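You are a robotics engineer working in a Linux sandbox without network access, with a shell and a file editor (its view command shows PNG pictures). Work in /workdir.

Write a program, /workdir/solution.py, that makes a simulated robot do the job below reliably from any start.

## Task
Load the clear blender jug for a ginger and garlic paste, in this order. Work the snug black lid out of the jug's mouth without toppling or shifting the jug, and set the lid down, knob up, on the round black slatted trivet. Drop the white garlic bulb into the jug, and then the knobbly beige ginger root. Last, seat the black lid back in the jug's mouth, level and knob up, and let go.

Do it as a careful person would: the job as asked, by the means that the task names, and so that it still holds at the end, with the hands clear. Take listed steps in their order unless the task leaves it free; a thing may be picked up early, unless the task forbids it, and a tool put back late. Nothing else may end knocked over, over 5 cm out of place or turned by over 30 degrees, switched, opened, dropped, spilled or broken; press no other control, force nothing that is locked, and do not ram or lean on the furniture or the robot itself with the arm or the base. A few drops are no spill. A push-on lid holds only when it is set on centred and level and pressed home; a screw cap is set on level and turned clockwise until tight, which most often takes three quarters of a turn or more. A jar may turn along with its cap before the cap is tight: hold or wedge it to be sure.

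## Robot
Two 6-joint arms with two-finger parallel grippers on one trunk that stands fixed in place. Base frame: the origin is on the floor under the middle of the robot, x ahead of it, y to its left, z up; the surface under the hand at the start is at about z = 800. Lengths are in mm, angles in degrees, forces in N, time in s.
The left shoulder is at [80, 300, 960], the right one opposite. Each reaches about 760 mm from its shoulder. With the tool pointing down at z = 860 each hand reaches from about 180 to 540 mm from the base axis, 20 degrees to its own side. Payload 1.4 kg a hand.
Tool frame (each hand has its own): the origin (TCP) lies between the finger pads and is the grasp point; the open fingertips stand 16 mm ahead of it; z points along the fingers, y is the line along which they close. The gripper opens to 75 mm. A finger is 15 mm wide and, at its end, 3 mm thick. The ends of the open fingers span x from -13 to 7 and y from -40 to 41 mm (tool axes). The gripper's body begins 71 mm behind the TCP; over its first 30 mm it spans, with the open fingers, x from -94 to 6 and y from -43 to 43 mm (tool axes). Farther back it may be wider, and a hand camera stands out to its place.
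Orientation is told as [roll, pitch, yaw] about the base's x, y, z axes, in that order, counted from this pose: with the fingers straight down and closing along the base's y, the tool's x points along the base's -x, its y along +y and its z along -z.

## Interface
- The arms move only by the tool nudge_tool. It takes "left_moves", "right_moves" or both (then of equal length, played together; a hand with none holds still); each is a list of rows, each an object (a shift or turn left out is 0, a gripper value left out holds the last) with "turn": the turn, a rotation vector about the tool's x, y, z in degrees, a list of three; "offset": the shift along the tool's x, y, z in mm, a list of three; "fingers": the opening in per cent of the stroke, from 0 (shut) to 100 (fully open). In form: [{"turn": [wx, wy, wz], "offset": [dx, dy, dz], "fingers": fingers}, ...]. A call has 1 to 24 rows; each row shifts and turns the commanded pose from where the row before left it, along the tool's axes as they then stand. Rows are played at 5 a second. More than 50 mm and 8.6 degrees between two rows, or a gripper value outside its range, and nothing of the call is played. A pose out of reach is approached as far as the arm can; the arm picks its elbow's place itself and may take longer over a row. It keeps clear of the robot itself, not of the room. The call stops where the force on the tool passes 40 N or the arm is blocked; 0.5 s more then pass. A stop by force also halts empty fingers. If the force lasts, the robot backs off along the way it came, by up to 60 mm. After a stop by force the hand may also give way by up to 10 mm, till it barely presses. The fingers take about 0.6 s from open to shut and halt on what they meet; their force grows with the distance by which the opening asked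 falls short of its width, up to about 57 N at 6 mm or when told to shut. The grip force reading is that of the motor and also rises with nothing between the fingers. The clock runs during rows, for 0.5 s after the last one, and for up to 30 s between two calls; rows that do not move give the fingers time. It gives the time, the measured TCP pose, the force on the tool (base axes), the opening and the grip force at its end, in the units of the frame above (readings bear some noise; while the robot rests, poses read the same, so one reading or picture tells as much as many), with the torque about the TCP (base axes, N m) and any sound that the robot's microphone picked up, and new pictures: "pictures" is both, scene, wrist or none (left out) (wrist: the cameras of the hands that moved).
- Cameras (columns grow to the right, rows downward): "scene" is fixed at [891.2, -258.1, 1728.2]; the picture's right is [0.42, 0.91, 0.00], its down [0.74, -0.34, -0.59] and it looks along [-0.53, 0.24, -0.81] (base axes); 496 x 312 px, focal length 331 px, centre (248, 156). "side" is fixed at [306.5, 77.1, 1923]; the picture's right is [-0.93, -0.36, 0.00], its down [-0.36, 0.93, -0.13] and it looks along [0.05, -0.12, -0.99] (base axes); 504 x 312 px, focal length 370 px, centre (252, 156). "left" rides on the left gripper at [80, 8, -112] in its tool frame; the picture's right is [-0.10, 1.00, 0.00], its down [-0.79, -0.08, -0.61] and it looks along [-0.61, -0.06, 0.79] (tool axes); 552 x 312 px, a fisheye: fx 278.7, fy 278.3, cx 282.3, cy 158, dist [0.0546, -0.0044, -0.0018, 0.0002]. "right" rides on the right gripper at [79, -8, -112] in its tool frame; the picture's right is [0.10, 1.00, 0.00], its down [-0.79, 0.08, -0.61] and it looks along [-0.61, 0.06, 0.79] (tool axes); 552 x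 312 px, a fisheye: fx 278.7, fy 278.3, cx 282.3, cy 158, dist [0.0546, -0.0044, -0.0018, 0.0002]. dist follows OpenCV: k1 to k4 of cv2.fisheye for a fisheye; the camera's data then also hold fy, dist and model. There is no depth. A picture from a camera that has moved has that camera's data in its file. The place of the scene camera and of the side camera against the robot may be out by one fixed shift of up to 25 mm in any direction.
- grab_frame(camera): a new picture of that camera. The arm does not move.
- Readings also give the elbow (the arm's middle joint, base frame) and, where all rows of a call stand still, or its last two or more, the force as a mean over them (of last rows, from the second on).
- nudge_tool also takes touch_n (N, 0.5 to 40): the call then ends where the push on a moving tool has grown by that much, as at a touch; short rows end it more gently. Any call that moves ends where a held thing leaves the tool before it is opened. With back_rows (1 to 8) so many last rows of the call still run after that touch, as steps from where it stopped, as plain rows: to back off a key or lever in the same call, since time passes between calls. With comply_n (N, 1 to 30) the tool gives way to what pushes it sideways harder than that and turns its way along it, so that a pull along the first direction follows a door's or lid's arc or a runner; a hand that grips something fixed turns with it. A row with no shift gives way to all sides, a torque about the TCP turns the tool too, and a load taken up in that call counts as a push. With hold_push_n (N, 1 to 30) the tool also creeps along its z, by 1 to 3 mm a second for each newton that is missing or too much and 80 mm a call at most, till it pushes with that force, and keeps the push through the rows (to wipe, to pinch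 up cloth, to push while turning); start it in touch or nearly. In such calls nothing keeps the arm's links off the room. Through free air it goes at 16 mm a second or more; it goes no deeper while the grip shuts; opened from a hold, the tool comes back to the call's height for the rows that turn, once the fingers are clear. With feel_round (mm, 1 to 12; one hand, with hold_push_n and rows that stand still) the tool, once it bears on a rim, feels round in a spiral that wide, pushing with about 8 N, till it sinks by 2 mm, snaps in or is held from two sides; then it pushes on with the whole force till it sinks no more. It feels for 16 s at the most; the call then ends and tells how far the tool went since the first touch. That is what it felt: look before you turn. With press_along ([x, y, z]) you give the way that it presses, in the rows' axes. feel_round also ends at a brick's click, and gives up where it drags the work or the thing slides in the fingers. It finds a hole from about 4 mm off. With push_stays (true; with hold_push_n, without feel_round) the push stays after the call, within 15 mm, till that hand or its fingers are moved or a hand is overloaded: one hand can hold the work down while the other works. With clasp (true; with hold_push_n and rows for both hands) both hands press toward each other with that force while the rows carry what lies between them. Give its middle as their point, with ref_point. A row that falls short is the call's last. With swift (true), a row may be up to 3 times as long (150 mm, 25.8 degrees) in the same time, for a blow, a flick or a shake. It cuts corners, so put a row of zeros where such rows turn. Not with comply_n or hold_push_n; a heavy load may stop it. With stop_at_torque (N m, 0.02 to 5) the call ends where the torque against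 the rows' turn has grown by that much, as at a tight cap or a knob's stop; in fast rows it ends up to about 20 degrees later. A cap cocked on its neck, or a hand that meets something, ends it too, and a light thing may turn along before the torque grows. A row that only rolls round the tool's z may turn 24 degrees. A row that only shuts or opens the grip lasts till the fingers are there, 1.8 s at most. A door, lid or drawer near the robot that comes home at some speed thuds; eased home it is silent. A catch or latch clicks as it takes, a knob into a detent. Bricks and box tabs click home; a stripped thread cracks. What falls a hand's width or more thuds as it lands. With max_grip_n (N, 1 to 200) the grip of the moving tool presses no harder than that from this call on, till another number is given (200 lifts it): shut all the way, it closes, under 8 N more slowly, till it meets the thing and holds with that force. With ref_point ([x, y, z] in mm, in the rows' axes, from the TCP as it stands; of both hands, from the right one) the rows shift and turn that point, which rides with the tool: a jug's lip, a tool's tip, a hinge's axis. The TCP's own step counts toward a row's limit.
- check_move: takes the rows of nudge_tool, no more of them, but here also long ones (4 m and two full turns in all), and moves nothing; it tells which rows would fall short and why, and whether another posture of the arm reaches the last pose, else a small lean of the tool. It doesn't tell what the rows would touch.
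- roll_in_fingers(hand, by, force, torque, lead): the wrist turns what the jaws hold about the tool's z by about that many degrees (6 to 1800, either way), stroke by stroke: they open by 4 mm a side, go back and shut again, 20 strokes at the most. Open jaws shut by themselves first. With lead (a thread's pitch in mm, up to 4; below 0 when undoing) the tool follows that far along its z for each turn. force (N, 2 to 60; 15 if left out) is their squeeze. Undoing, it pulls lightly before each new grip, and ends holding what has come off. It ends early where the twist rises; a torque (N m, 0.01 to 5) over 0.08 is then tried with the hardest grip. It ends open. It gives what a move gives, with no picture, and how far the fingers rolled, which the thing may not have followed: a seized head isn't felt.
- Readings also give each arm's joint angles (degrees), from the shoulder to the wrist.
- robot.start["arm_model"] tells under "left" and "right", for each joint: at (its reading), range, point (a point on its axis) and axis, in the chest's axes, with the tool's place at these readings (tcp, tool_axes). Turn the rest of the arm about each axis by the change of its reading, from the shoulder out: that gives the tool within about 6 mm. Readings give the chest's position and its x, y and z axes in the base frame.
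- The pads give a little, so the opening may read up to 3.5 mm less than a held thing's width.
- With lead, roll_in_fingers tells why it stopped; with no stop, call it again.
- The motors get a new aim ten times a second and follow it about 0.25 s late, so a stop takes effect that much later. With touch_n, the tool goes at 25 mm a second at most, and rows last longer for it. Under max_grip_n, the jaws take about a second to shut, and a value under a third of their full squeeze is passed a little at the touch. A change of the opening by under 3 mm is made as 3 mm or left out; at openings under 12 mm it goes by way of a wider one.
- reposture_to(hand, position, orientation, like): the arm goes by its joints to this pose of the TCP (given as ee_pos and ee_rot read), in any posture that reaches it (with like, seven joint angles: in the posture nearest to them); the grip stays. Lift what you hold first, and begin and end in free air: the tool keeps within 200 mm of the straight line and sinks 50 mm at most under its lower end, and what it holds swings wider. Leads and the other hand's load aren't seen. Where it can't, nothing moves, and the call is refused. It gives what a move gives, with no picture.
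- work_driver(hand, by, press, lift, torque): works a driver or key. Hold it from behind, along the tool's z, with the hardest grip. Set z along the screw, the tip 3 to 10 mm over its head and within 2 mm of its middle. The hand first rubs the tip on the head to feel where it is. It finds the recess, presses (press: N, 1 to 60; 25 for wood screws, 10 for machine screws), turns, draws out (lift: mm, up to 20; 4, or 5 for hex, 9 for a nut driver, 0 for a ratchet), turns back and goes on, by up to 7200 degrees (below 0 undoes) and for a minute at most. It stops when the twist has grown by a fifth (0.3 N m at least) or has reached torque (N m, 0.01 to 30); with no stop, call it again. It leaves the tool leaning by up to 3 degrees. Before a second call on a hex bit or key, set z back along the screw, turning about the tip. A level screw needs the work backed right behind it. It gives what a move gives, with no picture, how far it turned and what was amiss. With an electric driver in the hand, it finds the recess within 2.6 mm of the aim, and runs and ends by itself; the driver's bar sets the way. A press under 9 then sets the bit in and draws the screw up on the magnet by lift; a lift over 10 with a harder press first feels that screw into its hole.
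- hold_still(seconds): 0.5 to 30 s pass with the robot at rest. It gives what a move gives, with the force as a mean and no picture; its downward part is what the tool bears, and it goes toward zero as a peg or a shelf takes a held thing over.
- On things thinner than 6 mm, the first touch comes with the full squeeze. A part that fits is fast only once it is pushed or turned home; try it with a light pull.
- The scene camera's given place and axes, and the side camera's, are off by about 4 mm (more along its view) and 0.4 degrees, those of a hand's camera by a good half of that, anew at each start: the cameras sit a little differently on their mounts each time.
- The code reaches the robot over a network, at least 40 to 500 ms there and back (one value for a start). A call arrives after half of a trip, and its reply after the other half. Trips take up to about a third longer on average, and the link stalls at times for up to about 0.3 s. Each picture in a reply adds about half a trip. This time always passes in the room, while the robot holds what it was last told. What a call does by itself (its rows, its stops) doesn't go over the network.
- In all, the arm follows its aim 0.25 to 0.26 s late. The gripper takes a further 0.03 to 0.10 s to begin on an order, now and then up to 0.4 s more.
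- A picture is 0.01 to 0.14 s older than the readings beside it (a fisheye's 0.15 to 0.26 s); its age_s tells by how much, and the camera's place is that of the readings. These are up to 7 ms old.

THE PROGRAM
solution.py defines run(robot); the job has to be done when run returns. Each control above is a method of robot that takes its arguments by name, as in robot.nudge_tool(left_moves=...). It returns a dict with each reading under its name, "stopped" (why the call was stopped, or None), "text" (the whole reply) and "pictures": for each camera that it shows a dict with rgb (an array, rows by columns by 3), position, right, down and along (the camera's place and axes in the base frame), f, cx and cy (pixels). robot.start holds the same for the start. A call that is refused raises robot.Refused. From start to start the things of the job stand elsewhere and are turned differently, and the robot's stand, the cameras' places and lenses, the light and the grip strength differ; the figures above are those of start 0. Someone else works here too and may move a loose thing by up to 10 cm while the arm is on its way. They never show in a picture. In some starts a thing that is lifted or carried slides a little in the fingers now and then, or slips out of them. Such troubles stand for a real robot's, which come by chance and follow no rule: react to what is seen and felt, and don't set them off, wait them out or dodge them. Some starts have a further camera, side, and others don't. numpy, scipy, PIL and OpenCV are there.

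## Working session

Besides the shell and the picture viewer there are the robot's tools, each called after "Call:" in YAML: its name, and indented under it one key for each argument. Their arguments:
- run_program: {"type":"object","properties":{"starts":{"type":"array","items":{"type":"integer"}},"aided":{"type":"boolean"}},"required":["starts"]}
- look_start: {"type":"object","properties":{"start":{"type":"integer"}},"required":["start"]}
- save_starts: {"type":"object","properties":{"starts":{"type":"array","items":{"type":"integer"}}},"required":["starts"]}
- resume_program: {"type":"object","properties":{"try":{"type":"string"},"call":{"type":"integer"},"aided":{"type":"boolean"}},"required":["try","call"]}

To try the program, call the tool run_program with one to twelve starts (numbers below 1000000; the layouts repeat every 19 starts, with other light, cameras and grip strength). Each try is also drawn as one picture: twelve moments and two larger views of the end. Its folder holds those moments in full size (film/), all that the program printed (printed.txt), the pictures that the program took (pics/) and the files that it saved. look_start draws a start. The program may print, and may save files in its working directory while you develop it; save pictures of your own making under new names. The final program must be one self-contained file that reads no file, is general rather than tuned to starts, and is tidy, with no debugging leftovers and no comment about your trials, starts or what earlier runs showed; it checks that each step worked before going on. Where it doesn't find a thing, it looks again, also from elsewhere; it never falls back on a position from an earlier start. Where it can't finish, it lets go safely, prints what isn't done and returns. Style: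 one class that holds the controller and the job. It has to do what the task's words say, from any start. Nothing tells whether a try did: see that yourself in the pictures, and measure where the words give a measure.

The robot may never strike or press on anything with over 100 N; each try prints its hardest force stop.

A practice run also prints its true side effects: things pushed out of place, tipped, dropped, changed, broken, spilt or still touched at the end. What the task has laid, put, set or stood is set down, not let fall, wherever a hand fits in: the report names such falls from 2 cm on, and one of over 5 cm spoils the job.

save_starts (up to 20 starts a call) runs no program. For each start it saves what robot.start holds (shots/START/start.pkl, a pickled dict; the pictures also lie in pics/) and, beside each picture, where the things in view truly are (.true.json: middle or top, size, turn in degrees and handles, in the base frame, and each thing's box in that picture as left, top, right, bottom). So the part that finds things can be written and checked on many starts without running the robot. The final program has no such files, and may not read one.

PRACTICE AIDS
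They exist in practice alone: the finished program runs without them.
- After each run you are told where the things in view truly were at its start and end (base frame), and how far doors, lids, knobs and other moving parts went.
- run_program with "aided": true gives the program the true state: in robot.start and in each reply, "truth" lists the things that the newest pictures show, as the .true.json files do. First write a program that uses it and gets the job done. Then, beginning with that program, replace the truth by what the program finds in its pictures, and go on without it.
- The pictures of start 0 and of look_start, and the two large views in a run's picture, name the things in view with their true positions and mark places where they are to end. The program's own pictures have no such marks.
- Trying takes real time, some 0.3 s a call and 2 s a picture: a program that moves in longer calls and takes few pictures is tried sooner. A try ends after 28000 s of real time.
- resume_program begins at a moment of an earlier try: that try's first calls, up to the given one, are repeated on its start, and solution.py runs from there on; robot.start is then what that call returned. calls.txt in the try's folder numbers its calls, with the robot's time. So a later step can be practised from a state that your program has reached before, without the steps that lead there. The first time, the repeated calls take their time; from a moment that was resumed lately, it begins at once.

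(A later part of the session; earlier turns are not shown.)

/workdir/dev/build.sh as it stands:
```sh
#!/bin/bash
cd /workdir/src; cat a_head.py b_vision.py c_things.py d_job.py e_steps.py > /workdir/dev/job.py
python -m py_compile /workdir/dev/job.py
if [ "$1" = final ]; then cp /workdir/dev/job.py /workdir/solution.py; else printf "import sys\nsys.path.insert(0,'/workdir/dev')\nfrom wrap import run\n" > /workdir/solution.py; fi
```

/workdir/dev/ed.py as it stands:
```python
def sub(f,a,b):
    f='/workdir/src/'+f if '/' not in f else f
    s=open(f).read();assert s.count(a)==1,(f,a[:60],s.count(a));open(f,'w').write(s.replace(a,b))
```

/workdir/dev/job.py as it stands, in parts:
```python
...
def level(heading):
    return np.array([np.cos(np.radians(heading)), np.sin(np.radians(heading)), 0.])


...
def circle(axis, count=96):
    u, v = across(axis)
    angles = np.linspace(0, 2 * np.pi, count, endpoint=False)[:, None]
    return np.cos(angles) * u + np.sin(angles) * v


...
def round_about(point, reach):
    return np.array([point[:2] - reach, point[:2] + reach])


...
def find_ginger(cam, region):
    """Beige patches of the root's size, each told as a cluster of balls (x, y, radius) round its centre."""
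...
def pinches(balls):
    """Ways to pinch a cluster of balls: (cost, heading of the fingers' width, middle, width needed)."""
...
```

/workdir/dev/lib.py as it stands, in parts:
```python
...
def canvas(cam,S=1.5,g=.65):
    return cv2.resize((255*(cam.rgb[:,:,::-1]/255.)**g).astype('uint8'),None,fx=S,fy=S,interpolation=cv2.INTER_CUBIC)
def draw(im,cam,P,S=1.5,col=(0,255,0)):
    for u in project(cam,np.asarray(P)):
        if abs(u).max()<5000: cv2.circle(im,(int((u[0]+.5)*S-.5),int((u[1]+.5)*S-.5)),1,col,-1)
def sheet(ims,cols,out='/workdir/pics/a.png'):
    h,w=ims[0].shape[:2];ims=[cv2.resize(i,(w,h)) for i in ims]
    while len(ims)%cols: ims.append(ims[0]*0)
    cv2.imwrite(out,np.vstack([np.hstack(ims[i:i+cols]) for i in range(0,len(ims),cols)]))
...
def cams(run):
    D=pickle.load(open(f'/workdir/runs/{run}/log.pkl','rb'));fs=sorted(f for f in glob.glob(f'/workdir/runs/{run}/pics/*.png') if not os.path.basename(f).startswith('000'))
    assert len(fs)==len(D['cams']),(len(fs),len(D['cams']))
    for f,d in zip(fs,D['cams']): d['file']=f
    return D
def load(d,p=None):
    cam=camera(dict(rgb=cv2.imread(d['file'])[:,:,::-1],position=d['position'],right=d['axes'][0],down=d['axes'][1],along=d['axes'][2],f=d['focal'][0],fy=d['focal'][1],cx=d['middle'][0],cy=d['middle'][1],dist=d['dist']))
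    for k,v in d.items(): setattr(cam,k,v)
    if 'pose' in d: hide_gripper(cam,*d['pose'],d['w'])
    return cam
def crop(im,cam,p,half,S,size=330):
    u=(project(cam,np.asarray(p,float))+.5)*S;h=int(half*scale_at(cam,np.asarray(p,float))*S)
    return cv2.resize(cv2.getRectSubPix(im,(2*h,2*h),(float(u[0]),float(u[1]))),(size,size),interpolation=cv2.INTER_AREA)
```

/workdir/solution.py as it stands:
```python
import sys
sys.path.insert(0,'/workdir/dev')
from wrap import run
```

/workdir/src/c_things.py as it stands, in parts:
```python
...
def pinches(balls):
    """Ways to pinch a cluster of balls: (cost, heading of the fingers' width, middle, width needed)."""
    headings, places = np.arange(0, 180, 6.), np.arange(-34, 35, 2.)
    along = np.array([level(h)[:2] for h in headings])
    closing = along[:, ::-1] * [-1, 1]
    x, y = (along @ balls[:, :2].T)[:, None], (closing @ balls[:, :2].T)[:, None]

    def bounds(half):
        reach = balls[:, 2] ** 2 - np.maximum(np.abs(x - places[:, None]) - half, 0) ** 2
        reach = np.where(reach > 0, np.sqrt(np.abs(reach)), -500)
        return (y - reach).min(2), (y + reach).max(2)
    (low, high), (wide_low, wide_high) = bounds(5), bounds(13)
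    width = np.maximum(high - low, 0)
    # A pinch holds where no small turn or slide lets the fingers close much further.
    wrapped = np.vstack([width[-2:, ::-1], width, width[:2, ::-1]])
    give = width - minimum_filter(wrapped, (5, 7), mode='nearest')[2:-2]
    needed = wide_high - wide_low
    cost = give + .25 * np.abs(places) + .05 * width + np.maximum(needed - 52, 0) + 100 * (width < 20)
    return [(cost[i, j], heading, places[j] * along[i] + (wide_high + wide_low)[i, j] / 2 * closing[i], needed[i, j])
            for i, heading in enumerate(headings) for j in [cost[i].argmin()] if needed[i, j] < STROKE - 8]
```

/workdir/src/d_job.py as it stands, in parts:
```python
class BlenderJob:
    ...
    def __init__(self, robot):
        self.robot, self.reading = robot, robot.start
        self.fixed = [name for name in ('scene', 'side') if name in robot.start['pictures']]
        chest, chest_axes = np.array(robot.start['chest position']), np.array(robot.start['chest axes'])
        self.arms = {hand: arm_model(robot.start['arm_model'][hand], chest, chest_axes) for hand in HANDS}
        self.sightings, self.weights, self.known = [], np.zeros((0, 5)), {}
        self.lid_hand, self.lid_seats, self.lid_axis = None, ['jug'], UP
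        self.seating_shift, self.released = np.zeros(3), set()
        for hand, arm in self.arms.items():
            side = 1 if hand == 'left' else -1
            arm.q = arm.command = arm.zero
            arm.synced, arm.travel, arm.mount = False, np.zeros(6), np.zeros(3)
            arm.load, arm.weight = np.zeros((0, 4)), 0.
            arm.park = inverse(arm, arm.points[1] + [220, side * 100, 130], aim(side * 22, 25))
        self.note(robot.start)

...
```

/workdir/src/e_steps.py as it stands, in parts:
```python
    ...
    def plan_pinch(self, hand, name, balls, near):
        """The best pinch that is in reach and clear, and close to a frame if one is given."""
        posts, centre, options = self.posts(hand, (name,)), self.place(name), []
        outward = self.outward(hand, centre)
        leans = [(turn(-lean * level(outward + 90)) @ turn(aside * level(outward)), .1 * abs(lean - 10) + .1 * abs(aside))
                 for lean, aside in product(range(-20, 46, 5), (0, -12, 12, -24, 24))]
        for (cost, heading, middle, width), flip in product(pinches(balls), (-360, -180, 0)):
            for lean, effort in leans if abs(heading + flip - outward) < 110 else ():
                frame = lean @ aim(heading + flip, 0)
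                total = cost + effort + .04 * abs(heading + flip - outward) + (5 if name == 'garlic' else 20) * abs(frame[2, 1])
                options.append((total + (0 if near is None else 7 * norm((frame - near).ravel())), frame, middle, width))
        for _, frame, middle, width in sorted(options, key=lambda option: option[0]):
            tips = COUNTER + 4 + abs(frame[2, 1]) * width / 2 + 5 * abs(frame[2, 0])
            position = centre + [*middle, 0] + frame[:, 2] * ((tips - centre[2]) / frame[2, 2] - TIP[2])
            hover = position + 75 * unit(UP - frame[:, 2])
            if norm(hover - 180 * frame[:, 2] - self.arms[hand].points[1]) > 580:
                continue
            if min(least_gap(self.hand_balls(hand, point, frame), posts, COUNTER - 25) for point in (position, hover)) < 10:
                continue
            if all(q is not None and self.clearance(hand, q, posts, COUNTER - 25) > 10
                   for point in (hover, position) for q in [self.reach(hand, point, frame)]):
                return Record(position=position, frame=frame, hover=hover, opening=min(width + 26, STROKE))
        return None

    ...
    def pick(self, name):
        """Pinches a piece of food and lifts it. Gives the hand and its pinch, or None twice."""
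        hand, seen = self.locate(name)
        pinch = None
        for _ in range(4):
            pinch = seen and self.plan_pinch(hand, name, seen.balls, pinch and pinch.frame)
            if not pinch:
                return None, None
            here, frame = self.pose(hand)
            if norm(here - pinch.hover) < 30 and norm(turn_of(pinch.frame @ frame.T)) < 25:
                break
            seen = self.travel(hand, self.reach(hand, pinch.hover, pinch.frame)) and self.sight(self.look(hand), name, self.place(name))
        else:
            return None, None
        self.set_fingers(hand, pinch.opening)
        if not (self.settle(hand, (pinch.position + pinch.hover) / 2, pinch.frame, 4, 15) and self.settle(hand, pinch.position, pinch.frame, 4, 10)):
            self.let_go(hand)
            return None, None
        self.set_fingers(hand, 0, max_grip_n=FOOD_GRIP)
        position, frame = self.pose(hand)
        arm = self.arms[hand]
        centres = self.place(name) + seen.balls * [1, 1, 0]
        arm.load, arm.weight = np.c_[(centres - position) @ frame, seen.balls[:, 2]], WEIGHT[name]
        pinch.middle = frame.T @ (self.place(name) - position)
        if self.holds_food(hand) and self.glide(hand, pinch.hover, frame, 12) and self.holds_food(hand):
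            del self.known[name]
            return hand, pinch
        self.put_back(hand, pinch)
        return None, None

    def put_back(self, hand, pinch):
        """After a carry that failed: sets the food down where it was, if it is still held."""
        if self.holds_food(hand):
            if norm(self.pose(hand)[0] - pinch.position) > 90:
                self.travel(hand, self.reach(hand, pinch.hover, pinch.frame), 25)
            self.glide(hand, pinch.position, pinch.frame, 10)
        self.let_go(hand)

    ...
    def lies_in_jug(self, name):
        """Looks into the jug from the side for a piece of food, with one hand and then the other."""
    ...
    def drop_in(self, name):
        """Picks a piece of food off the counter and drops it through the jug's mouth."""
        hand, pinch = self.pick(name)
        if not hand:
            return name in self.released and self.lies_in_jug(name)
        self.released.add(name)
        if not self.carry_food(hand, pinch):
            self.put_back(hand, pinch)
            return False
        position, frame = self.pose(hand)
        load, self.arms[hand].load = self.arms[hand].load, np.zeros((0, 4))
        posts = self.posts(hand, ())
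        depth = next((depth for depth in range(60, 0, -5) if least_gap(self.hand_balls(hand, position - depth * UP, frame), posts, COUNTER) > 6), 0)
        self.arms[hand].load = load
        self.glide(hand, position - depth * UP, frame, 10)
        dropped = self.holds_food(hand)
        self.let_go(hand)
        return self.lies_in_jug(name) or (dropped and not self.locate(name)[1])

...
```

```bash
cd /workdir; sed -n '66,$p' runs/010_start2/log.txt | cut -c1-190; echo; sed -n '/drop_in/,$p' runs/010_start14/log.txt | head -60 | cut -c1-170
```

```text
 64  94.1 move_lid ['trivet'] -> True lid:[477  237  829.6]/0 jug:[ 530     0  1005.5]/0
 65  97.0   travel l [ 299.4  399.7 1090.2] tilt 25 
 68 100.2   travel r [ 419.8 -200.2  971.9] tilt 11 
 69 101.1   see garlic right sc 0.84 d 300 raw-true [ 6.2  8.8 -2.6] lean 0.0 est-true [ 5.3  8.5 -1. ] NEW 
 69 101.1   plan [ 488.  -179.6  822. ] z [  9.6   2.7 -56.4] closing 84 open 72
 70 103.2   travel r [ 483.  -182.8  897.8] tilt 10 
 71 104.0   see garlic right sc 0.65 d 201 raw-true [ 7.3 12.3 -0.4] lean 0.0 est-true [ 7.1 11.1 -1.1] 
 71 104.0   plan [ 489.4 -177.1  822.9] z [ 14.3   4.1 -55.3] closing 85 open 72
 72 105.7   fingers 72.0 -> 72.0 0.0
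 73 107.3   glide r [ 484.7 -178.4  860.1] miss [-2.  -0.8 -2.9] F [0.4, -0.6, -0.4] 
 74 109.1   glide r [ 489.4 -177.1  822.9] miss [-1.   1.   1.7] F [-1.7, -1.8, 3.2] 
 75 111.1   fingers 0 -> 43.7 27.3
 76 113.3   glide r [ 480.  -179.8  897.2] miss [ 0.3 -0.2 -2.6] F [-0.8, 0.4, -1.7] 
 77 118.0   travel r [ 535.3    7.  1096.3] tilt 52 
 78 118.0   see jug scene sc 0.87 d 998 raw-true [ 6.5  4.1 10.6] lean 0.0 est-true [ 4.9  8.9 -0.3] handle -90(-90.0) 1.49/0.69
 78 118.0 confirm ['jug'] -> True 
 78 118.0 recheck ['jug'] -> True 
 79 119.4   glide r [ 532.     7.4 1076.9] miss [-0.4  1.4 -3.2] F [2.4, 1.9, 1.4] 
 79 119.4 carry_food ['right'] -> True 
 80 121.5   glide r [ 531.6    8.8 1023.8] miss [-0.2 -0.2 -1.6] F [4.2, 2.8, 2.2] 
 81 122.5 SOUND heard: thud
 81 122.5   fingers 75.0 -> 74.8 0.0
 82 124.7   glide r [ 508.4   -6.1 1073.8] miss [ 0.3 -0.5 -2.6] F [-1.1, -1.1, -4.1] 
 83 126.7   travel r [ 398.4  -80.1 1037. ] tilt 24 
 84 127.6 lies_in_jug ['garlic'] -> True 
 84 127.6 drop_in ['garlic'] -> True 
 85 131.0   travel r [ 300.2 -398.8 1089.1] tilt 25 
 88 133.7   travel r [ 427.4 -290.4  965.7] tilt 11 
 89 134.5   see ginger right sc 0.90 d 300 raw-true [11.8  9.2  0. ] lean 0.0 est-true [11.8  9.2  0. ] NEW 
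 89 134.5   plan [ 471.8 -301.6  820.9] z [  9.9   0.2 -56.4] closing 96 open 65
 90 136.1   travel r [ 468.8 -301.   897.9] tilt 10 
 91 137.0   see ginger right sc 0.90 d 224 raw-true [13.2  8.4  0. ] lean 0.0 est-true [12.8  8.7 -0. ] 
 91 137.0   plan [ 472.9 -302.8  820.9] z [  9.9   0.2 -56.4] closing 96 open 62
 92 138.3   fingers 62.087541097294945 -> 62.0 0.1
 93 140.0   glide r [ 469.6 -302.9  858.2] miss [-0.4 -0.4 -2.1] F [-6.3, 1.2, 0.3] 
 94 141.8   glide r [ 472.9 -302.8  820.9] miss [-0.6 -0.1  0.4] F [0.5, 0.0, 3.2] 
 95 144.5   fingers 0 -> 26.0 29.5
 96 146.7   glide r [ 466.3 -302.9  895.6] miss [-0.7  0.6 -3.8] F [0.2, 1.6, -2.4] 
 97 152.2   travel r [ 535.     8.  1092.4] tilt 51 
 98 152.2   see jug scene sc 0.76 d 995 raw-true [ 8.4  2.9 12.2] lean 0.0 est-true [ 4.9  8.9 -0.2] handle -90(-90.0) 1.75/0.77
 98 152.2 confirm ['jug'] -> True 
 98 152.2 recheck ['jug'] -> True 
 99 154.0   glide r [ 513.7  -14.3 1056. ] miss [-1.  -0.6 -8.1] F [7.1, 3.7, 2.1] 
100 155.3   glide r [ 513.7  -14.3 1056. ] miss [-1.7 -1.4 -6.3] F [2.3, 1.8, -1.3] 
101 156.5   glide r [ 513.7  -14.3 1056. ] miss [-1.6  0.1 -1.9] F [-5.2, -3.0, -5.5] 
101 156.5 carry_food ['right'] -> True 
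102 158.2   glide r [ 512.1  -14.2 1024.1] miss [-1.6 -1.7 -1.7] F [5.4, 2.3, 1.5] 
103 159.8 SOUND heard: thud
103 159.8   fingers 75.0 -> 75.0 0.1
104 162.0   glide r [ 488.7  -30.6 1076.4] miss [ 1.6  0.3 -0.9] F [-0.1, 0.7, -2.3] 
105 164.0   travel r [ 396.8  -79.2 1043.2] tilt 24 
106 164.8 lies_in_jug ['ginger'] -> True 
106 164.8 drop_in ['ginger'] -> True 
107 168.0   travel r [ 300.8 -397.7 1089.7] tilt 25 
108 171.1   travel l [ 398.    93.6 1040.5] tilt 24 
109 172.0   see jug left sc 0.48 d 363 raw-true [-11.9  17.8  22.9] lean 0.0 est-true [ 5.2  8.6 -0.1] handle -90(-90.0) 1.81/0.78
110 174.3   travel l [400.2 257.3 979.1] tilt 11 
111 175.2   see lid left sc 0.47 d 292 raw-true [-4.5 16.1  2.2] lean 3.6 est-true [-2.7 12.7  0.7] 
111 175.2 lid_tilt ['left'] -> 48 lid:[477  237  829.6]/0 jug:[ 530     0  1005.5]/0
112 177.8   travel l [392.7 260.8 909.7] tilt 48 
113 178.7   see lid left sc 0.49 d 232 raw-true [-3.7 13.8  1.9] lean 1.4 est-true [-3.3 12.5  0.9] 
114 180.5   glide l [430.6 254.8 885.2] miss [-1.7 -0.2 -1.7] F [-5.5, 0.8, 0.1] 
115 181.3   see lid left sc 0.54 d 189 raw-true [-3.2 10.1  1.1] lean 0.4 est-true [-3.3 12.2  0.8] 
116 182.8   glide l [454.2 251.6 868.5] miss [ 0.   0.7 -0.2] F [-3.9, 0.9, 0.9] 
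117 183.6   see lid left sc 0.50 d 159 raw-true [-3.8 11.  -0. ] lean 0.2 est-true [-3.4 11.9  0.8] 
118 185.4   glide l [467.1 249.7 864.3] miss [ 0.1 -0.3 -0.7] F [-3.2, 1.8, 0.8] 
119 186.6   glide l [467.1 249.7 859.3] miss [-0.5  0.2 -0. ] F [-0.1, 0.0, 1.6] 
120 188.2   fingers 0 -> 50.7 58.4
121 189.0   held [15.8 -0.5 27.1] ax [-41.8  -0.2 -39.2] sc 0.52 est-true [-1.1 10.3 -1.3] lean 1.1 lid:[477  238  830.6]/0 jug:[ 530     0  1005.5]/0
122 191.7   glide l [466.6 249.9 879.2] miss [ 0.9  0.2 -1. ] F [0.1, -0.3, -3.0] 
123 193.5   glide l [466.6 249.9 907.2] miss [ 1.8  0.  -1.7] F [0.4, -0.6, -4.0] 
123 193.5 take_lid ['left'] -> True lid:[478  238  875.6]/0 jug:[ 530     0  1005.5]/0
124 194.9   glide l [419.3 256.2 908. ] miss [ 0.3  0.3 -2.8] F [4.4, -1.1, -1.6] 
125 197.2   glide l [ 419.3  256.2 1083. ] miss [-0.3 -0.6 -2.3] F [-5.7, 0.5, -6.3] 
126 200.2   glide l [ 528.    12.4 1083.3] miss [0.  0.6 1.1] F [-7.5, 5.6, -6.1] 
126 200.2 carry_lid ['left'] -> True lid:[ 530     4  1054.6]/1 jug:[ 530     0  1005.5]/0
127 200.2   see jug scene sc 0.57 d 1002 raw-true [6.8 4.2 4.7] lean 0.0 est-true [ 5.3  7.1 -0.2] handle -90(-90.0) 2.08/0.81
127 200.2 confirm ['jug'] -> True 
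127 200.2 recheck ['jug'] -> True 
128 201.8   glide l [ 528.    12.3 1063.3] miss [-0.2  0.7 -6.5] F [0.9, -0.1, -2.0] 
129 203.1   glide l [ 528.    12.3 1063.3] miss [ 1.  -1.   2.9] F [-3.8, 3.5, -5.3] 
130 204.1   glide l [ 528.    12.3 1063.3] miss [-2.1  0.2 -4. ] F [-6.6, 3.7, -6.3] 
131 205.1   glide l [ 528.    12.3 1063.3] miss [-0.4  0.8  4. ] F [1.0, -0.3, 0.1] 
132 206.0   held [15.9  0.2 26.6] ax [-41.9  -0.4 -39.1] sc 0.52 est-true [ 6.2  5.7 -0.2] lean 0.2 lid:[ 529     3  1037.6]/1 jug:[ 530     0  1005.5]/0
133 207.8   glide l [ 527.9   11.6 1052. ] miss [-0.8  0.3 -5.7] F [1.8, -0.6, -0.3] 
134 209.1   glide l [ 527.9   11.6 1052. ] miss [0.2 0.3 0.5] F [0.2, -0.2, -2.3] 
135 211.3   glide l [ 527.9   11.6 1035. ] miss [ 1.4 -1.1  1.3] F [6.2, -4.4, 2.1] 
136 212.5   glide l [ 527.9   11.6 1035. ] miss [0.3 0.1 1. ] F [5.1, -2.0, 2.4] 
137 213.5   glide l [ 527.9   11.6 1035. ] miss [-2.5  1.  -1.4] F [-3.7, 2.2, -0.5] 
139 215.6   fingers 75.0 -> 74.8 0.0
140 217.8   glide l [ 503.5   26.  1089.7] miss [ 2.4 -0.4 -3.1] F [0.6, 0.7, -2.6] 
140 217.8 lower_lid ['left'] -> True lid:[ 528     3  1004.6]/0 jug:[ 530     0  1005.5]/0
141 219.3   glide l [ 493.6   32.8 1060.2] miss [ 0.3  0.9 -3.5] F [6.1, -4.7, 3.5] 
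142 220.1   see lid left sc 0.59 d 189 raw-true [4.  6.8 1.7] lean 0.9 est-true [4.  7.  0.6] NEW handle 30(-90.0) 0.08/0.06
142 220.1 lid_lies_on ['left', 'jug'] -> True lid:[ 528     3  1004.6]/0 jug:[ 530     0  1005.5]/0
142 220.1 move_lid ['jug'] -> True lid:[ 528     3  1004.6]/0 jug:[ 530     0  1005.5]/0
143 223.8   travel l [ 299.4  399.2 1087.5] tilt 25 
143 223.8 END cpu 10 err [-0.4  0.3  0.7  0.3  1.9 -2.2] [ 1.2 -0.8 -0.6 -2.3 -1.6 -1.3]

 88 176.9 drop_in ['garlic'] -> True 
 89 180.7   travel r [ 299.2 -399.7 1089.5] tilt 25 
 92 184.9   travel r [ 511.  -309.8  967.3] tilt 11 
 93 186.1   see ginger right sc 0.94 d 293 raw-true [-1.7 -7.3  0. ] lean 0.0 est-true [-1.7 -7.3  0. ] NEW 
 93 186.1   plan [ 546.1 -325.5  821.7] z [  9.9  -0.2 -56.4] closing 114 open 58
 94 189.0   travel r [ 537.4 -324.1  891.8] tilt 10 
 95 190.1   see ginger right sc 0.97 d 218 raw-true [-1.6 -7.2  0. ] lean 0.0 est-true [-1.7 -7.3  0. ] 
 95 190.1   plan [ 545.3 -323.6  821.6] z [  9.9  -0.2 -56.4] closing 114 open 55
 96 192.2   fingers 54.990107767088034 -> 55.0 0.0
 97 193.9   glide r [ 542.1 -323.6  859. ] miss [-0.4  1.   0.9] F [-1.7, -0.1, 2.7] 
 98 196.1   glide r [ 545.3 -323.6  821.6] miss [-1.1 -0.9  0.8] F [-0.2, 0.2, 3.3] 
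 99 199.2   fingers 0 -> 0.0 23.5
100 200.8   fingers 75.0 -> 75.0 0.0
101 203.6   glide r [ 540.2 -326.2  884.8] miss [ 0.2  0.2 -3.6] F [-0.4, -0.6, -2.1] 
101 203.6 put_back ['right'] -> False 
101 203.6 drop_in ['ginger'] -> False 
102 205.9   travel r [ 506.  -308.1  965.2] tilt 11 
103 207.1   see ginger right sc 0.93 d 300 raw-true [ -0.9 -10.4   0. ] lean 0.0 est-true [-10.8 -10.3   0.1] 
103 207.1   plan [ 546.6 -322.2  821.4] z [  9.9  -0.2 -56.4] closing 108 open 56
104 209.5   travel r [ 541.7 -320.7  899.5] tilt 11 
105 210.7   see ginger right sc 0.93 d 227 raw-true [-3.6 -8.   0. ] lean 0.0 est-true [-9.1 -9.6  0.1] 
105 210.7   plan [ 547.8 -320.2  821.4] z [  9.9  -0.2 -56.4] closing 108 open 54
106 212.9   fingers 54.21649231623198 -> 55.0 0.1
107 214.7   glide r [ 544.5 -320.2  858.7] miss [-0.1 -0.7  0.8] F [-4.7, 0.2, 1.3] 
108 216.8   glide r [ 547.8 -320.2  821.4] miss [-0.2 -0.8  0.7] F [-0.3, 0.1, 2.2] 
109 220.0   fingers 0 -> 0.0 33.0
110 221.5   fingers 75.0 -> 74.9 0.0
111 224.2   glide r [ 541.9 -325.2  882.6] miss [ 0.3  4.7 -4.4] F [0.6, 0.1, -1.8] 
111 224.2 put_back ['right'] -> False 
111 224.2 drop_in ['ginger'] -> False 
112 226.6   travel r [ 509.5 -307.3  966.1] tilt 11 
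113 227.7   see ginger right sc 0.95 d 301 raw-true [ -2.8 -10.    0. ] lean 0.0 est-true [-12.2 -10.5   0.1] 
113 227.7   plan [ 548.1 -318.6  821.2] z [  9.9  -0.2 -56.4] closing 102 open 56
114 230.0   travel r [ 543.3 -319.2  899.5] tilt 11 
115 231.2   see ginger right sc 0.96 d 225 raw-true [ -5.2 -10.    0. ] lean 0.0 est-true [-10.9 -10.4   0.2] 
115 231.2   plan [ 549.3 -317.8  821.1] z [  9.9  -0.2 -56.4] closing 102 open 53
116 233.2   fingers 53.459351445919566 -> 55.0 0.1
117 235.2   glide r [ 546.  -317.7  858.5] miss [-1.6 -0.  -2. ] F [-1.4, -0.2, 1.2] 
118 237.3   glide r [ 549.3 -317.8  821.1] miss [-0.5 -0.2 -0.6] F [-3.0, 0.7, 1.0] 
119 240.8   fingers 0 -> 0.0 36.1
120 242.3   fingers 75.0 -> 74.7 0.0
121 245.1   glide r [ 542.9 -321.6  881.4] miss [ 1.9  0.7 -1.9] F [6.9, 0.4, 0.8] 
121 245.1 put_back ['right'] -> False 
121 245.1 drop_in ['ginger'] -> False 
122 247.2   travel r [ 513.9 -308.   965. ] tilt 11 
123 248.3   see ginger right sc 0.91 d 298 raw-true [-3.7 -8.1  0. ] lean 0.0 est-true [-13.5 -11.2   0.2] 
123 248.3   plan [ 549.6 -317.   821.2] z [  9.9  -0.2 -56.4] closing 102 open 55
124 250.5   travel r [ 539.1 -317.1  893.2] tilt 9 
125 251.7   see ginger right sc 0.92 d 226 raw-true [-6.4 -9.2  0. ] lean 0.0 est-true [-12.7 -10.8   0.2] 
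125 251.7   plan [ 550.2 -315.6  821.1] z [  9.9  -0.1 -56.4] closing 102 open 54
126 253.7   fingers 54.13675809136675 -> 53.7 0.0
127 255.5   glide r [ 546.9 -315.6  858.5] miss [-0.4  0.9  0. ] F [-8.7, -0.5, 0.5] 
128 257.7   glide r [ 550.2 -315.6  821.1] miss [ 0.2 -0.2  2.6] F [-0.3, 0.6, 1.4] 
129 260.6   fingers 0 -> 0.0 44.7
130 262.3   fingers 75.0 -> 75.0 0.1
131 265.1   glide r [ 542.7 -317.   879.8] miss [ 1.2  1.1 -0.7] F [-2.9, 0.5, -2.4] 
131 265.1 put_back ['right'] -> False 
131 265.1 drop_in ['ginger'] -> False 
132 267.2   travel r [ 515.7 -305.9  964.9] tilt 11 
133 268.4   see ginger right sc 0.94 d 297 raw-true [-4.7 -9.9  0. ] lean 0.0 est-true [-12.4 -10.7   0.2] 
```

View /workdir/runs/010_start2/film.png

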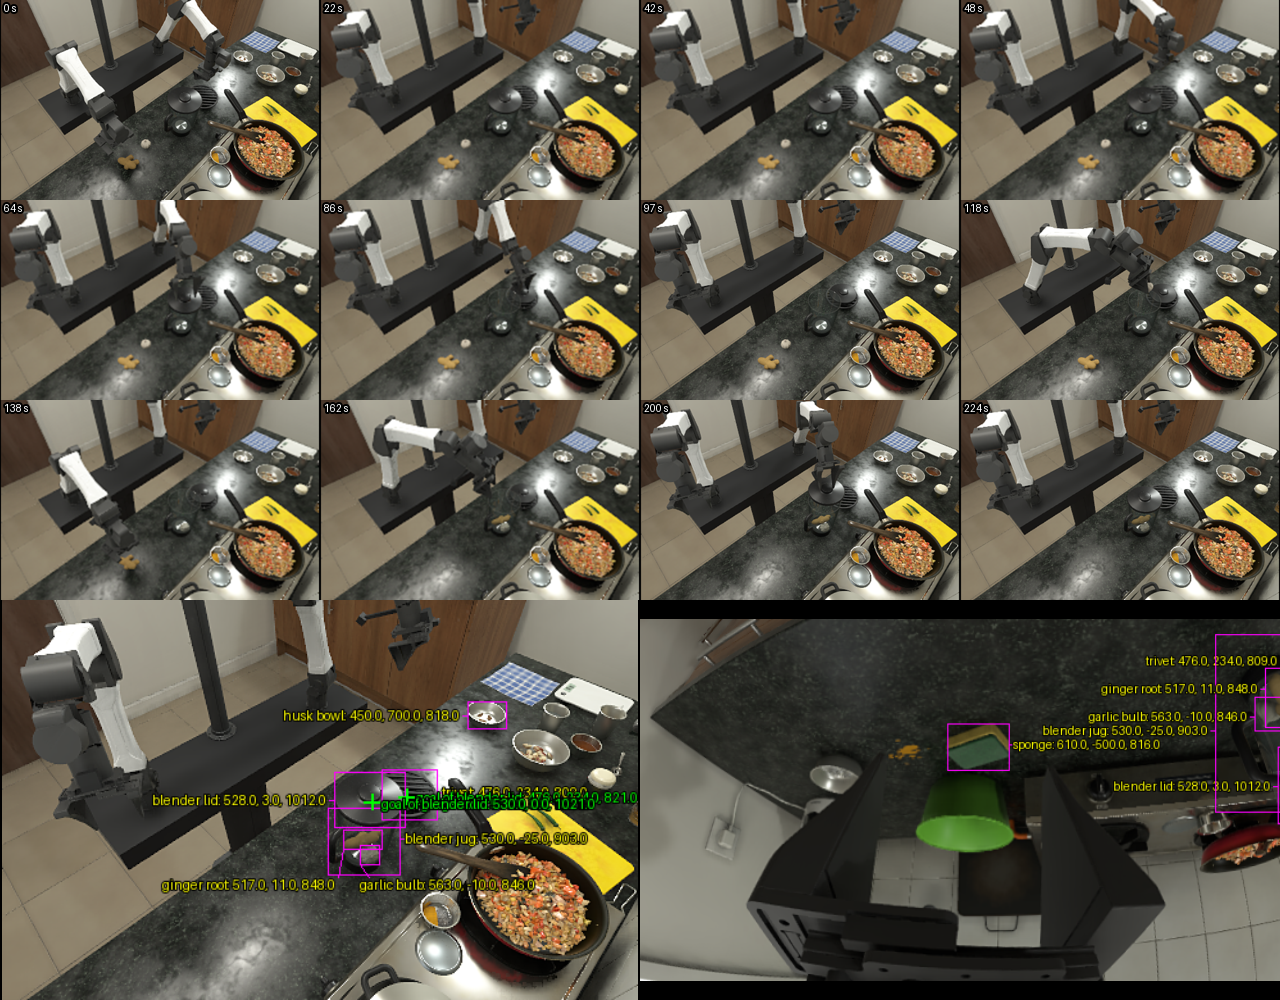

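```bash
cd /workdir/dev; cat > p1.py <<'E'
from lib import *
ims=[]
for run in sys.argv[1:]:
  D=cams(run);k=0
  for d in D['cams']:
    if d['source'] in HANDS and 'ginger' in d['places'] and d['w']>70 and k<2:
        cam=load(d);g=d['places']['ginger'];f=sorted(find_ginger(cam,round_about(g,10)),key=lambda s:-s.score)
        if not f: continue
        f=f[0];k+=1;S=4;im=canvas(cam,S,.7)
        for b in f.balls: draw(im,cam,f.centre+[*b[:2],0]+b[2]*circle(UP,24),S,(255,200,0))
        P=sorted(pinches(f.balls),key=lambda p:p[0])
        print(run,d['n'],[(round(p[0],1),p[1],p[2].round(),round(p[3])) for p in P[:30:3]])
        for p,col in zip((P[0],),((0,0,255),)):
            for sg in (1,-1): draw(im,cam,np.linspace(-6,6,12)[:,None]*level(p[1])+f.centre+[*p[2],0]+sg*p[3]/2*level(p[1]+90),S,col)
        ims.append(crop(im,cam,f.centre,70,S,440));ims.append(crop(canvas(cam,S,.7),cam,f.centre,70,S,440))
sheet(ims,4)
E
python p1.py 010_start14 010_start2
```

```text
010_start14 95 [(np.float64(9.6), np.float64(78.0), array([-2.,  7.]), 58), (np.float64(10.2), np.float64(102.0), array([ 10., -33.]), 35), (np.float64(10.8), np.float64(114.0), array([  9., -24.]), 44), (np.float64(11.3), np.float64(120.0), array([ 12., -21.]), 48), (np.float64(12.1), np.float64(138.0), array([ 19., -30.]), 41), (np.float64(14.7), np.float64(150.0), array([ 24., -26.]), 53), (np.float64(16.9), np.float64(48.0), array([17., 31.]), 50), (np.float64(20.2), np.float64(60.0), array([ 7., 35.]), 60), (np.float64(22.0), np.float64(42.0), array([19., 29.]), 49), (np.float64(24.7), np.float64(0.0), array([-18.,   8.]), 66)]
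010_start14 103 [(np.float64(9.9), np.float64(102.0), array([  8., -33.]), 37), (np.float64(10.5), np.float64(24.0), array([-31., -15.]), 32), (np.float64(11.2), np.float64(114.0), array([  9., -24.]), 46), (np.float64(12.3), np.float64(138.0), array([ 19., -30.]), 46), (np.float64(13.1), np.float64(84.0), array([ -4., -34.]), 54), (np.float64(14.3), np.float64(12.0), array([-35.,   2.]), 55), (np.float64(18.2), np.float64(156.0), array([-30.,  16.]), 61), (np.float64(19.5), np.float64(150.0), array([-28.,  19.]), 61), (np.float64(21.9), np.float64(168.0), array([-14.,   9.]), 66), (np.float64(22.5), np.float64(60.0), array([ 8., 35.]), 60)]
010_start2 91 [(np.float64(8.1), np.float64(30.0), array([-20.,  -9.]), 43), (np.float64(9.5), np.float64(18.0), array([-25.,  -7.]), 45), (np.float64(10.3), np.float64(42.0), array([-14., -17.]), 52), (np.float64(11.9), np.float64(54.0), array([-28., -22.]), 39), (np.float64(13.2), np.float64(126.0), array([-16.,  30.]), 31), (np.float64(20.2), np.float64(114.0), array([ 3., 38.]), 61), (np.float64(24.0), np.float64(144.0), array([36., -8.]), 62), (np.float64(29.0), np.float64(72.0), array([-16., -30.]), 63)]
```

View /workdir/pics/a.png

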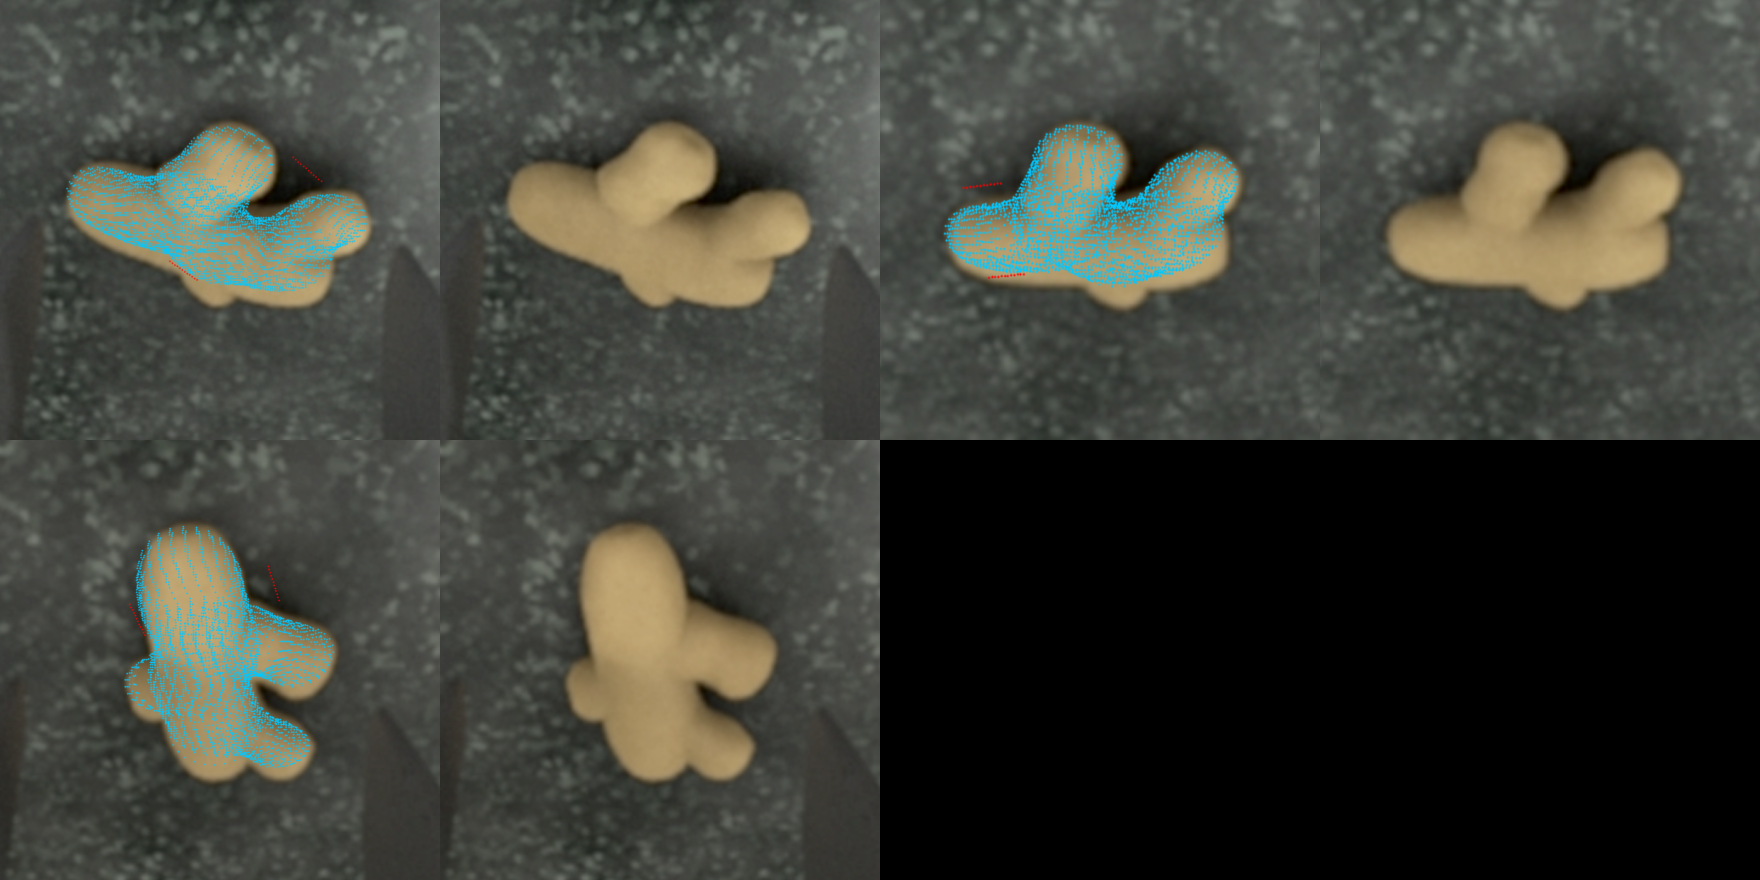

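```bash
cd /workdir/dev; python - <<'E'
from ed import sub
sub('c_things.py',"""    headings, places = np.arange(0, 180, 6.), np.arange(-34, 35, 2.)""","""    headings, places = np.arange(0, 180, 6.), np.arange(-42, 43, 2.)""")
sub('c_things.py',"""    # A pinch holds where no small turn or slide lets the fingers close much further.
    wrapped = np.vstack([width[-2:, ::-1], width, width[:2, ::-1]])
    give = width - minimum_filter(wrapped, (5, 7), mode='nearest')[2:-2]
    needed = wide_high - wide_low
    cost = give + .25 * np.abs(places) + .05 * width + np.maximum(needed - 52, 0) + 100 * (width < 20)
""","""    # A pinch holds where no small turn or slide lets the fingers close much further, and no end is near.
    wrapped = np.vstack([width[-2:, ::-1], width, width[:2, ::-1]])
    give = width - minimum_filter(wrapped, (5, 7), mode='nearest')[2:-2]
    ending = np.maximum(24 - minimum_filter(width, (1, 15), mode='constant'), 0)
    needed = wide_high - wide_low
    cost = give + ending + .25 * np.abs(places) + .05 * width + np.maximum(needed - 52, 0) + 100 * (width < 20)
""")
sub('d_job.py',"self.seating_shift, self.released = np.zeros(3), set()","self.seating_shift, self.lifted, self.missed = np.zeros(3), set(), []")
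sub('e_steps.py',"""            return name in self.released and self.lies_in_jug(name)
        self.released.add(name)""","""            return name in self.lifted and self.lies_in_jug(name)
        self.lifted.add(name)""")
sub('e_steps.py',"""            for lean, effort in leans if abs(heading + flip - outward) < 110 else ():""","""            cost += 12 * sum(abs(level(heading) @ closing) < .4 for food, closing in self.missed if food == name)
            for lean, effort in leans if abs(heading + flip - outward) < 110 else ():""")
sub('e_steps.py',"""            return hand, pinch
        self.put_back(hand, pinch)
        return None, None""","""            return hand, pinch
        self.missed.append((name, frame[:, 1]))
        self.put_back(hand, pinch)
        return None, None""")
E
sed -i 's/print(run,d\[.n.\],.*/print(run,d["n"],[(round(float(p[0]),1),int(p[1]),p[2].round().tolist(),round(p[3])) for p in P[:14]])/; s/for p,col in zip((P\[0\],),((0,0,255),)):/for p,col in zip(P,((0,0,255),(0,255,0),(255,0,255))):/' p1.py; python p1.py 010_start14 010_start2
```

```text
010_start14 95 [(9.6, 78, [-2.0, 7.0], 58), (10.6, 84, [-2.0, 8.0], 57), (10.8, 114, [9.0, -24.0], 44), (11.0, 108, [7.0, -27.0], 42), (11.3, 120, [12.0, -21.0], 48), (12.3, 126, [15.0, -19.0], 48), (12.7, 102, [3.0, -28.0], 48), (13.4, 90, [-3.0, 10.0], 58), (13.5, 96, [-4.0, 12.0], 60), (14.0, 132, [17.0, -20.0], 50), (16.0, 138, [19.0, -21.0], 53), (16.7, 72, [-2.0, 5.0], 65), (20.6, 144, [20.0, -20.0], 57), (22.3, 174, [-15.0, 10.0], 66)]
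010_start14 103 [(11.2, 114, [9.0, -24.0], 46), (11.7, 78, [-2.0, 6.0], 58), (11.8, 120, [12.0, -21.0], 51), (11.9, 108, [6.0, -28.0], 43), (12.8, 126, [15.0, -21.0], 50), (13.7, 72, [-2.0, 5.0], 63), (13.8, 102, [-3.0, 24.0], 48), (14.4, 84, [-4.0, -8.0], 59), (14.6, 96, [-2.0, 26.0], 51), (15.4, 132, [16.0, -23.0], 53), (16.5, 90, [-2.0, 28.0], 53), (20.0, 138, [18.0, -22.0], 57), (21.2, 156, [-4.0, 7.0], 67), (21.9, 168, [-14.0, 9.0], 66)]
010_start2 91 [(8.1, 30, [-20.0, -9.0], 43), (8.7, 24, [-23.0, -8.0], 43), (9.4, 36, [-15.0, -14.0], 53), (9.5, 18, [-25.0, -7.0], 45), (10.3, 42, [-14.0, -17.0], 52), (10.6, 12, [-27.0, -7.0], 47), (13.1, 48, [-23.0, -17.0], 40), (15.8, 60, [1.0, -5.0], 64), (15.9, 6, [-28.0, -2.0], 57), (16.8, 54, [-1.0, -4.0], 63), (18.5, 0, [12.0, 4.0], 64), (20.8, 174, [11.0, 6.0], 67), (53.8, 126, [-16.0, 30.0], 31), (54.8, 120, [-14.0, 31.0], 29)]
```

View /workdir/pics/a.png

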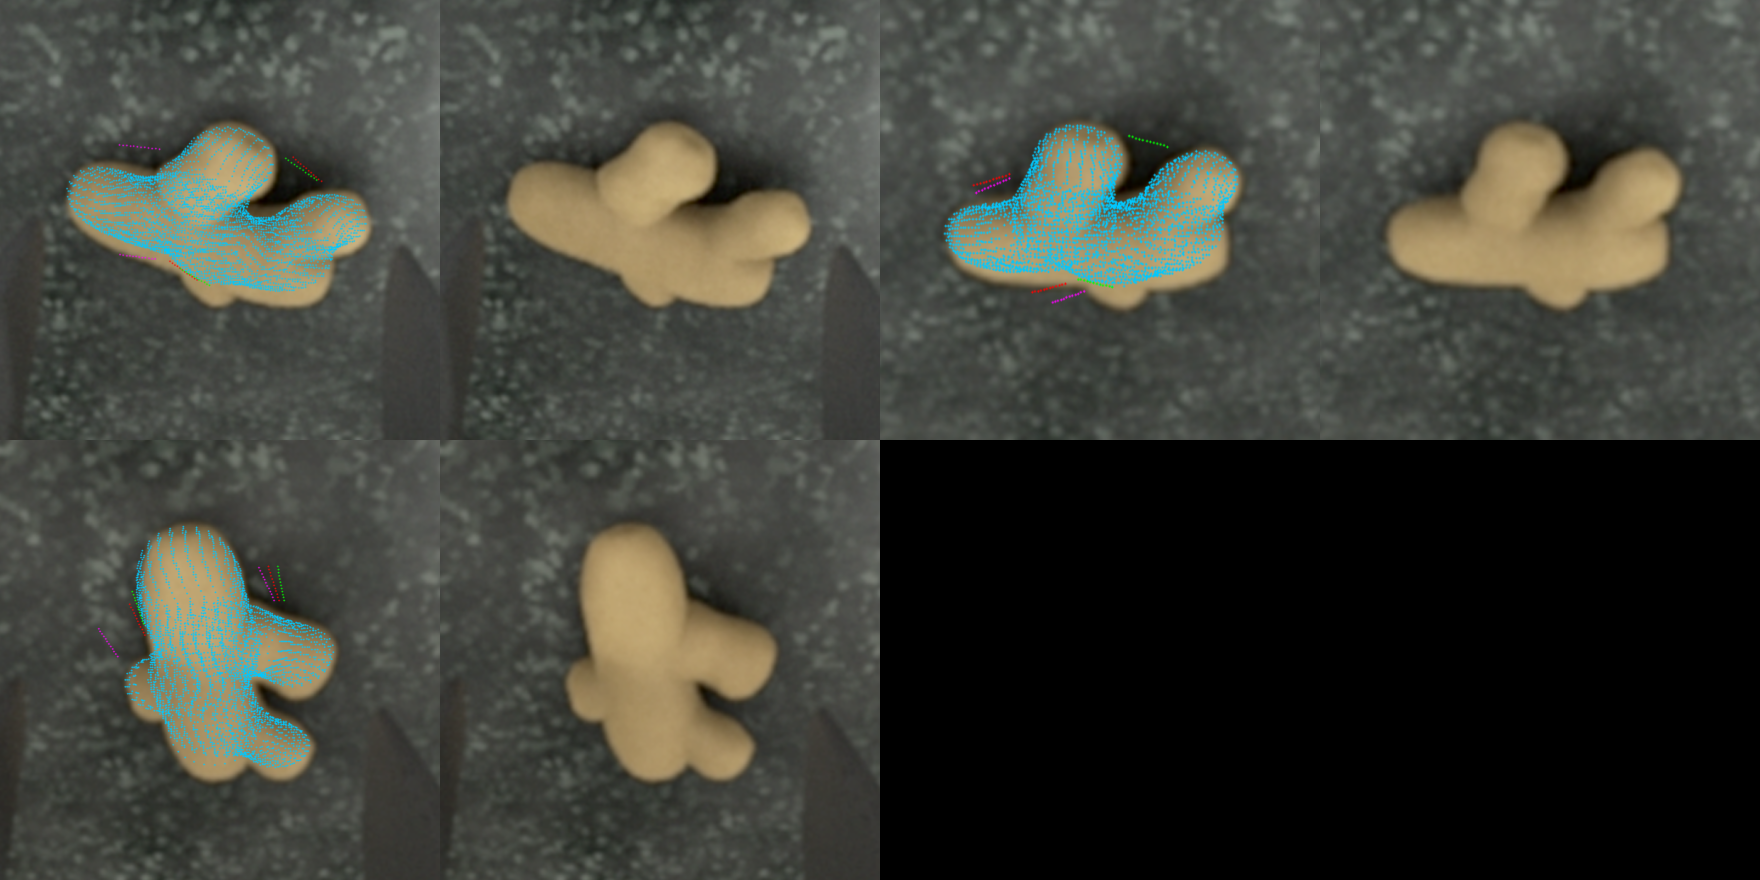

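```bash
cd /workdir/dev; cat > s.py <<'E'
import sys,glob,re
for pat in sys.argv[1:]:
  for f in sorted(glob.glob(f'/workdir/runs/{pat}*/log.txt')):
    L=open(f).read().split('\n');out=[];g=[]
    for l in L:
        n=l[:4].strip()
        if re.search(r'(survey|move_lid|drop_in|take_lid|lies_in_jug|lid_lies_on|recheck|confirm|carry_lid|lower_lid|carry_food) .*-> False',l): out.append(n+':'+re.search(r'(\w+) \[(.*?)\]',l[9:]).group(0).replace("'",'').replace(' ',''))
        elif 'FAIL' in l: out.append(n+':'+l[9:].split()[0]+'FAIL')
        elif 'STOPPED' in l: out.append(n+':STOP')
        elif 'REFUSED' in l: out.append(n+':REFUSED')
        elif 'plan NONE' in l: out.append(n+':noplan')
        elif 'Traceback' in l: out.append('CRASH')
        elif 'rescue' in l or 'put_back' in l: out.append(n+':'+l[9:].split()[0])
        elif 'SOUND' in l: out.append(n+':'+l.split('heard:')[-1].strip())
        elif 'fingers 0 ->' in l: g.append(l.split()[-2])
        elif 'lid_tilt' in l: g.append('t'+l.split('->')[1].split()[0])
        elif 'NEW' in l and 'see' in l: g.append('+'+l.split('see ')[1][0])
    last=[l for l in L if 'move_lid' in l];end=[l for l in L if 'END' in l]
    print(f.split('/')[-2],end[0][:22] if end else '', '|',' '.join(g),'|',' '.join(out),'|',re.sub(r' +',' ',last[-1].split('->')[1]) if last else '')
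E
./build.sh; python s.py 010
```

```text
010_start14 142 288.1 END cpu 13 e | +l +t t64 51.0 +l +g 43.5 +g 0.0 0.0 0.0 0.0 0.0 | 55:confirm[trivet] 85:thud 101:put_back 101:drop_in[ginger] 111:put_back 111:drop_in[ginger] 121:put_back 121:drop_in[ginger] 131:put_back 131:drop_in[ginger] 141:put_back 141:drop_in[ginger] |  True lid:[543 219 829.6]/0 jug:[ 630 0 1005.5]/0
010_start2 143 223.8 END cpu 10 e | +l +t t48 51.0 +l +g 43.7 +g 26.0 t48 50.7 +l | 81:thud 103:thud |  True lid:[ 528 3 1004.6]/0 jug:[ 530 0 1005.5]/0
```

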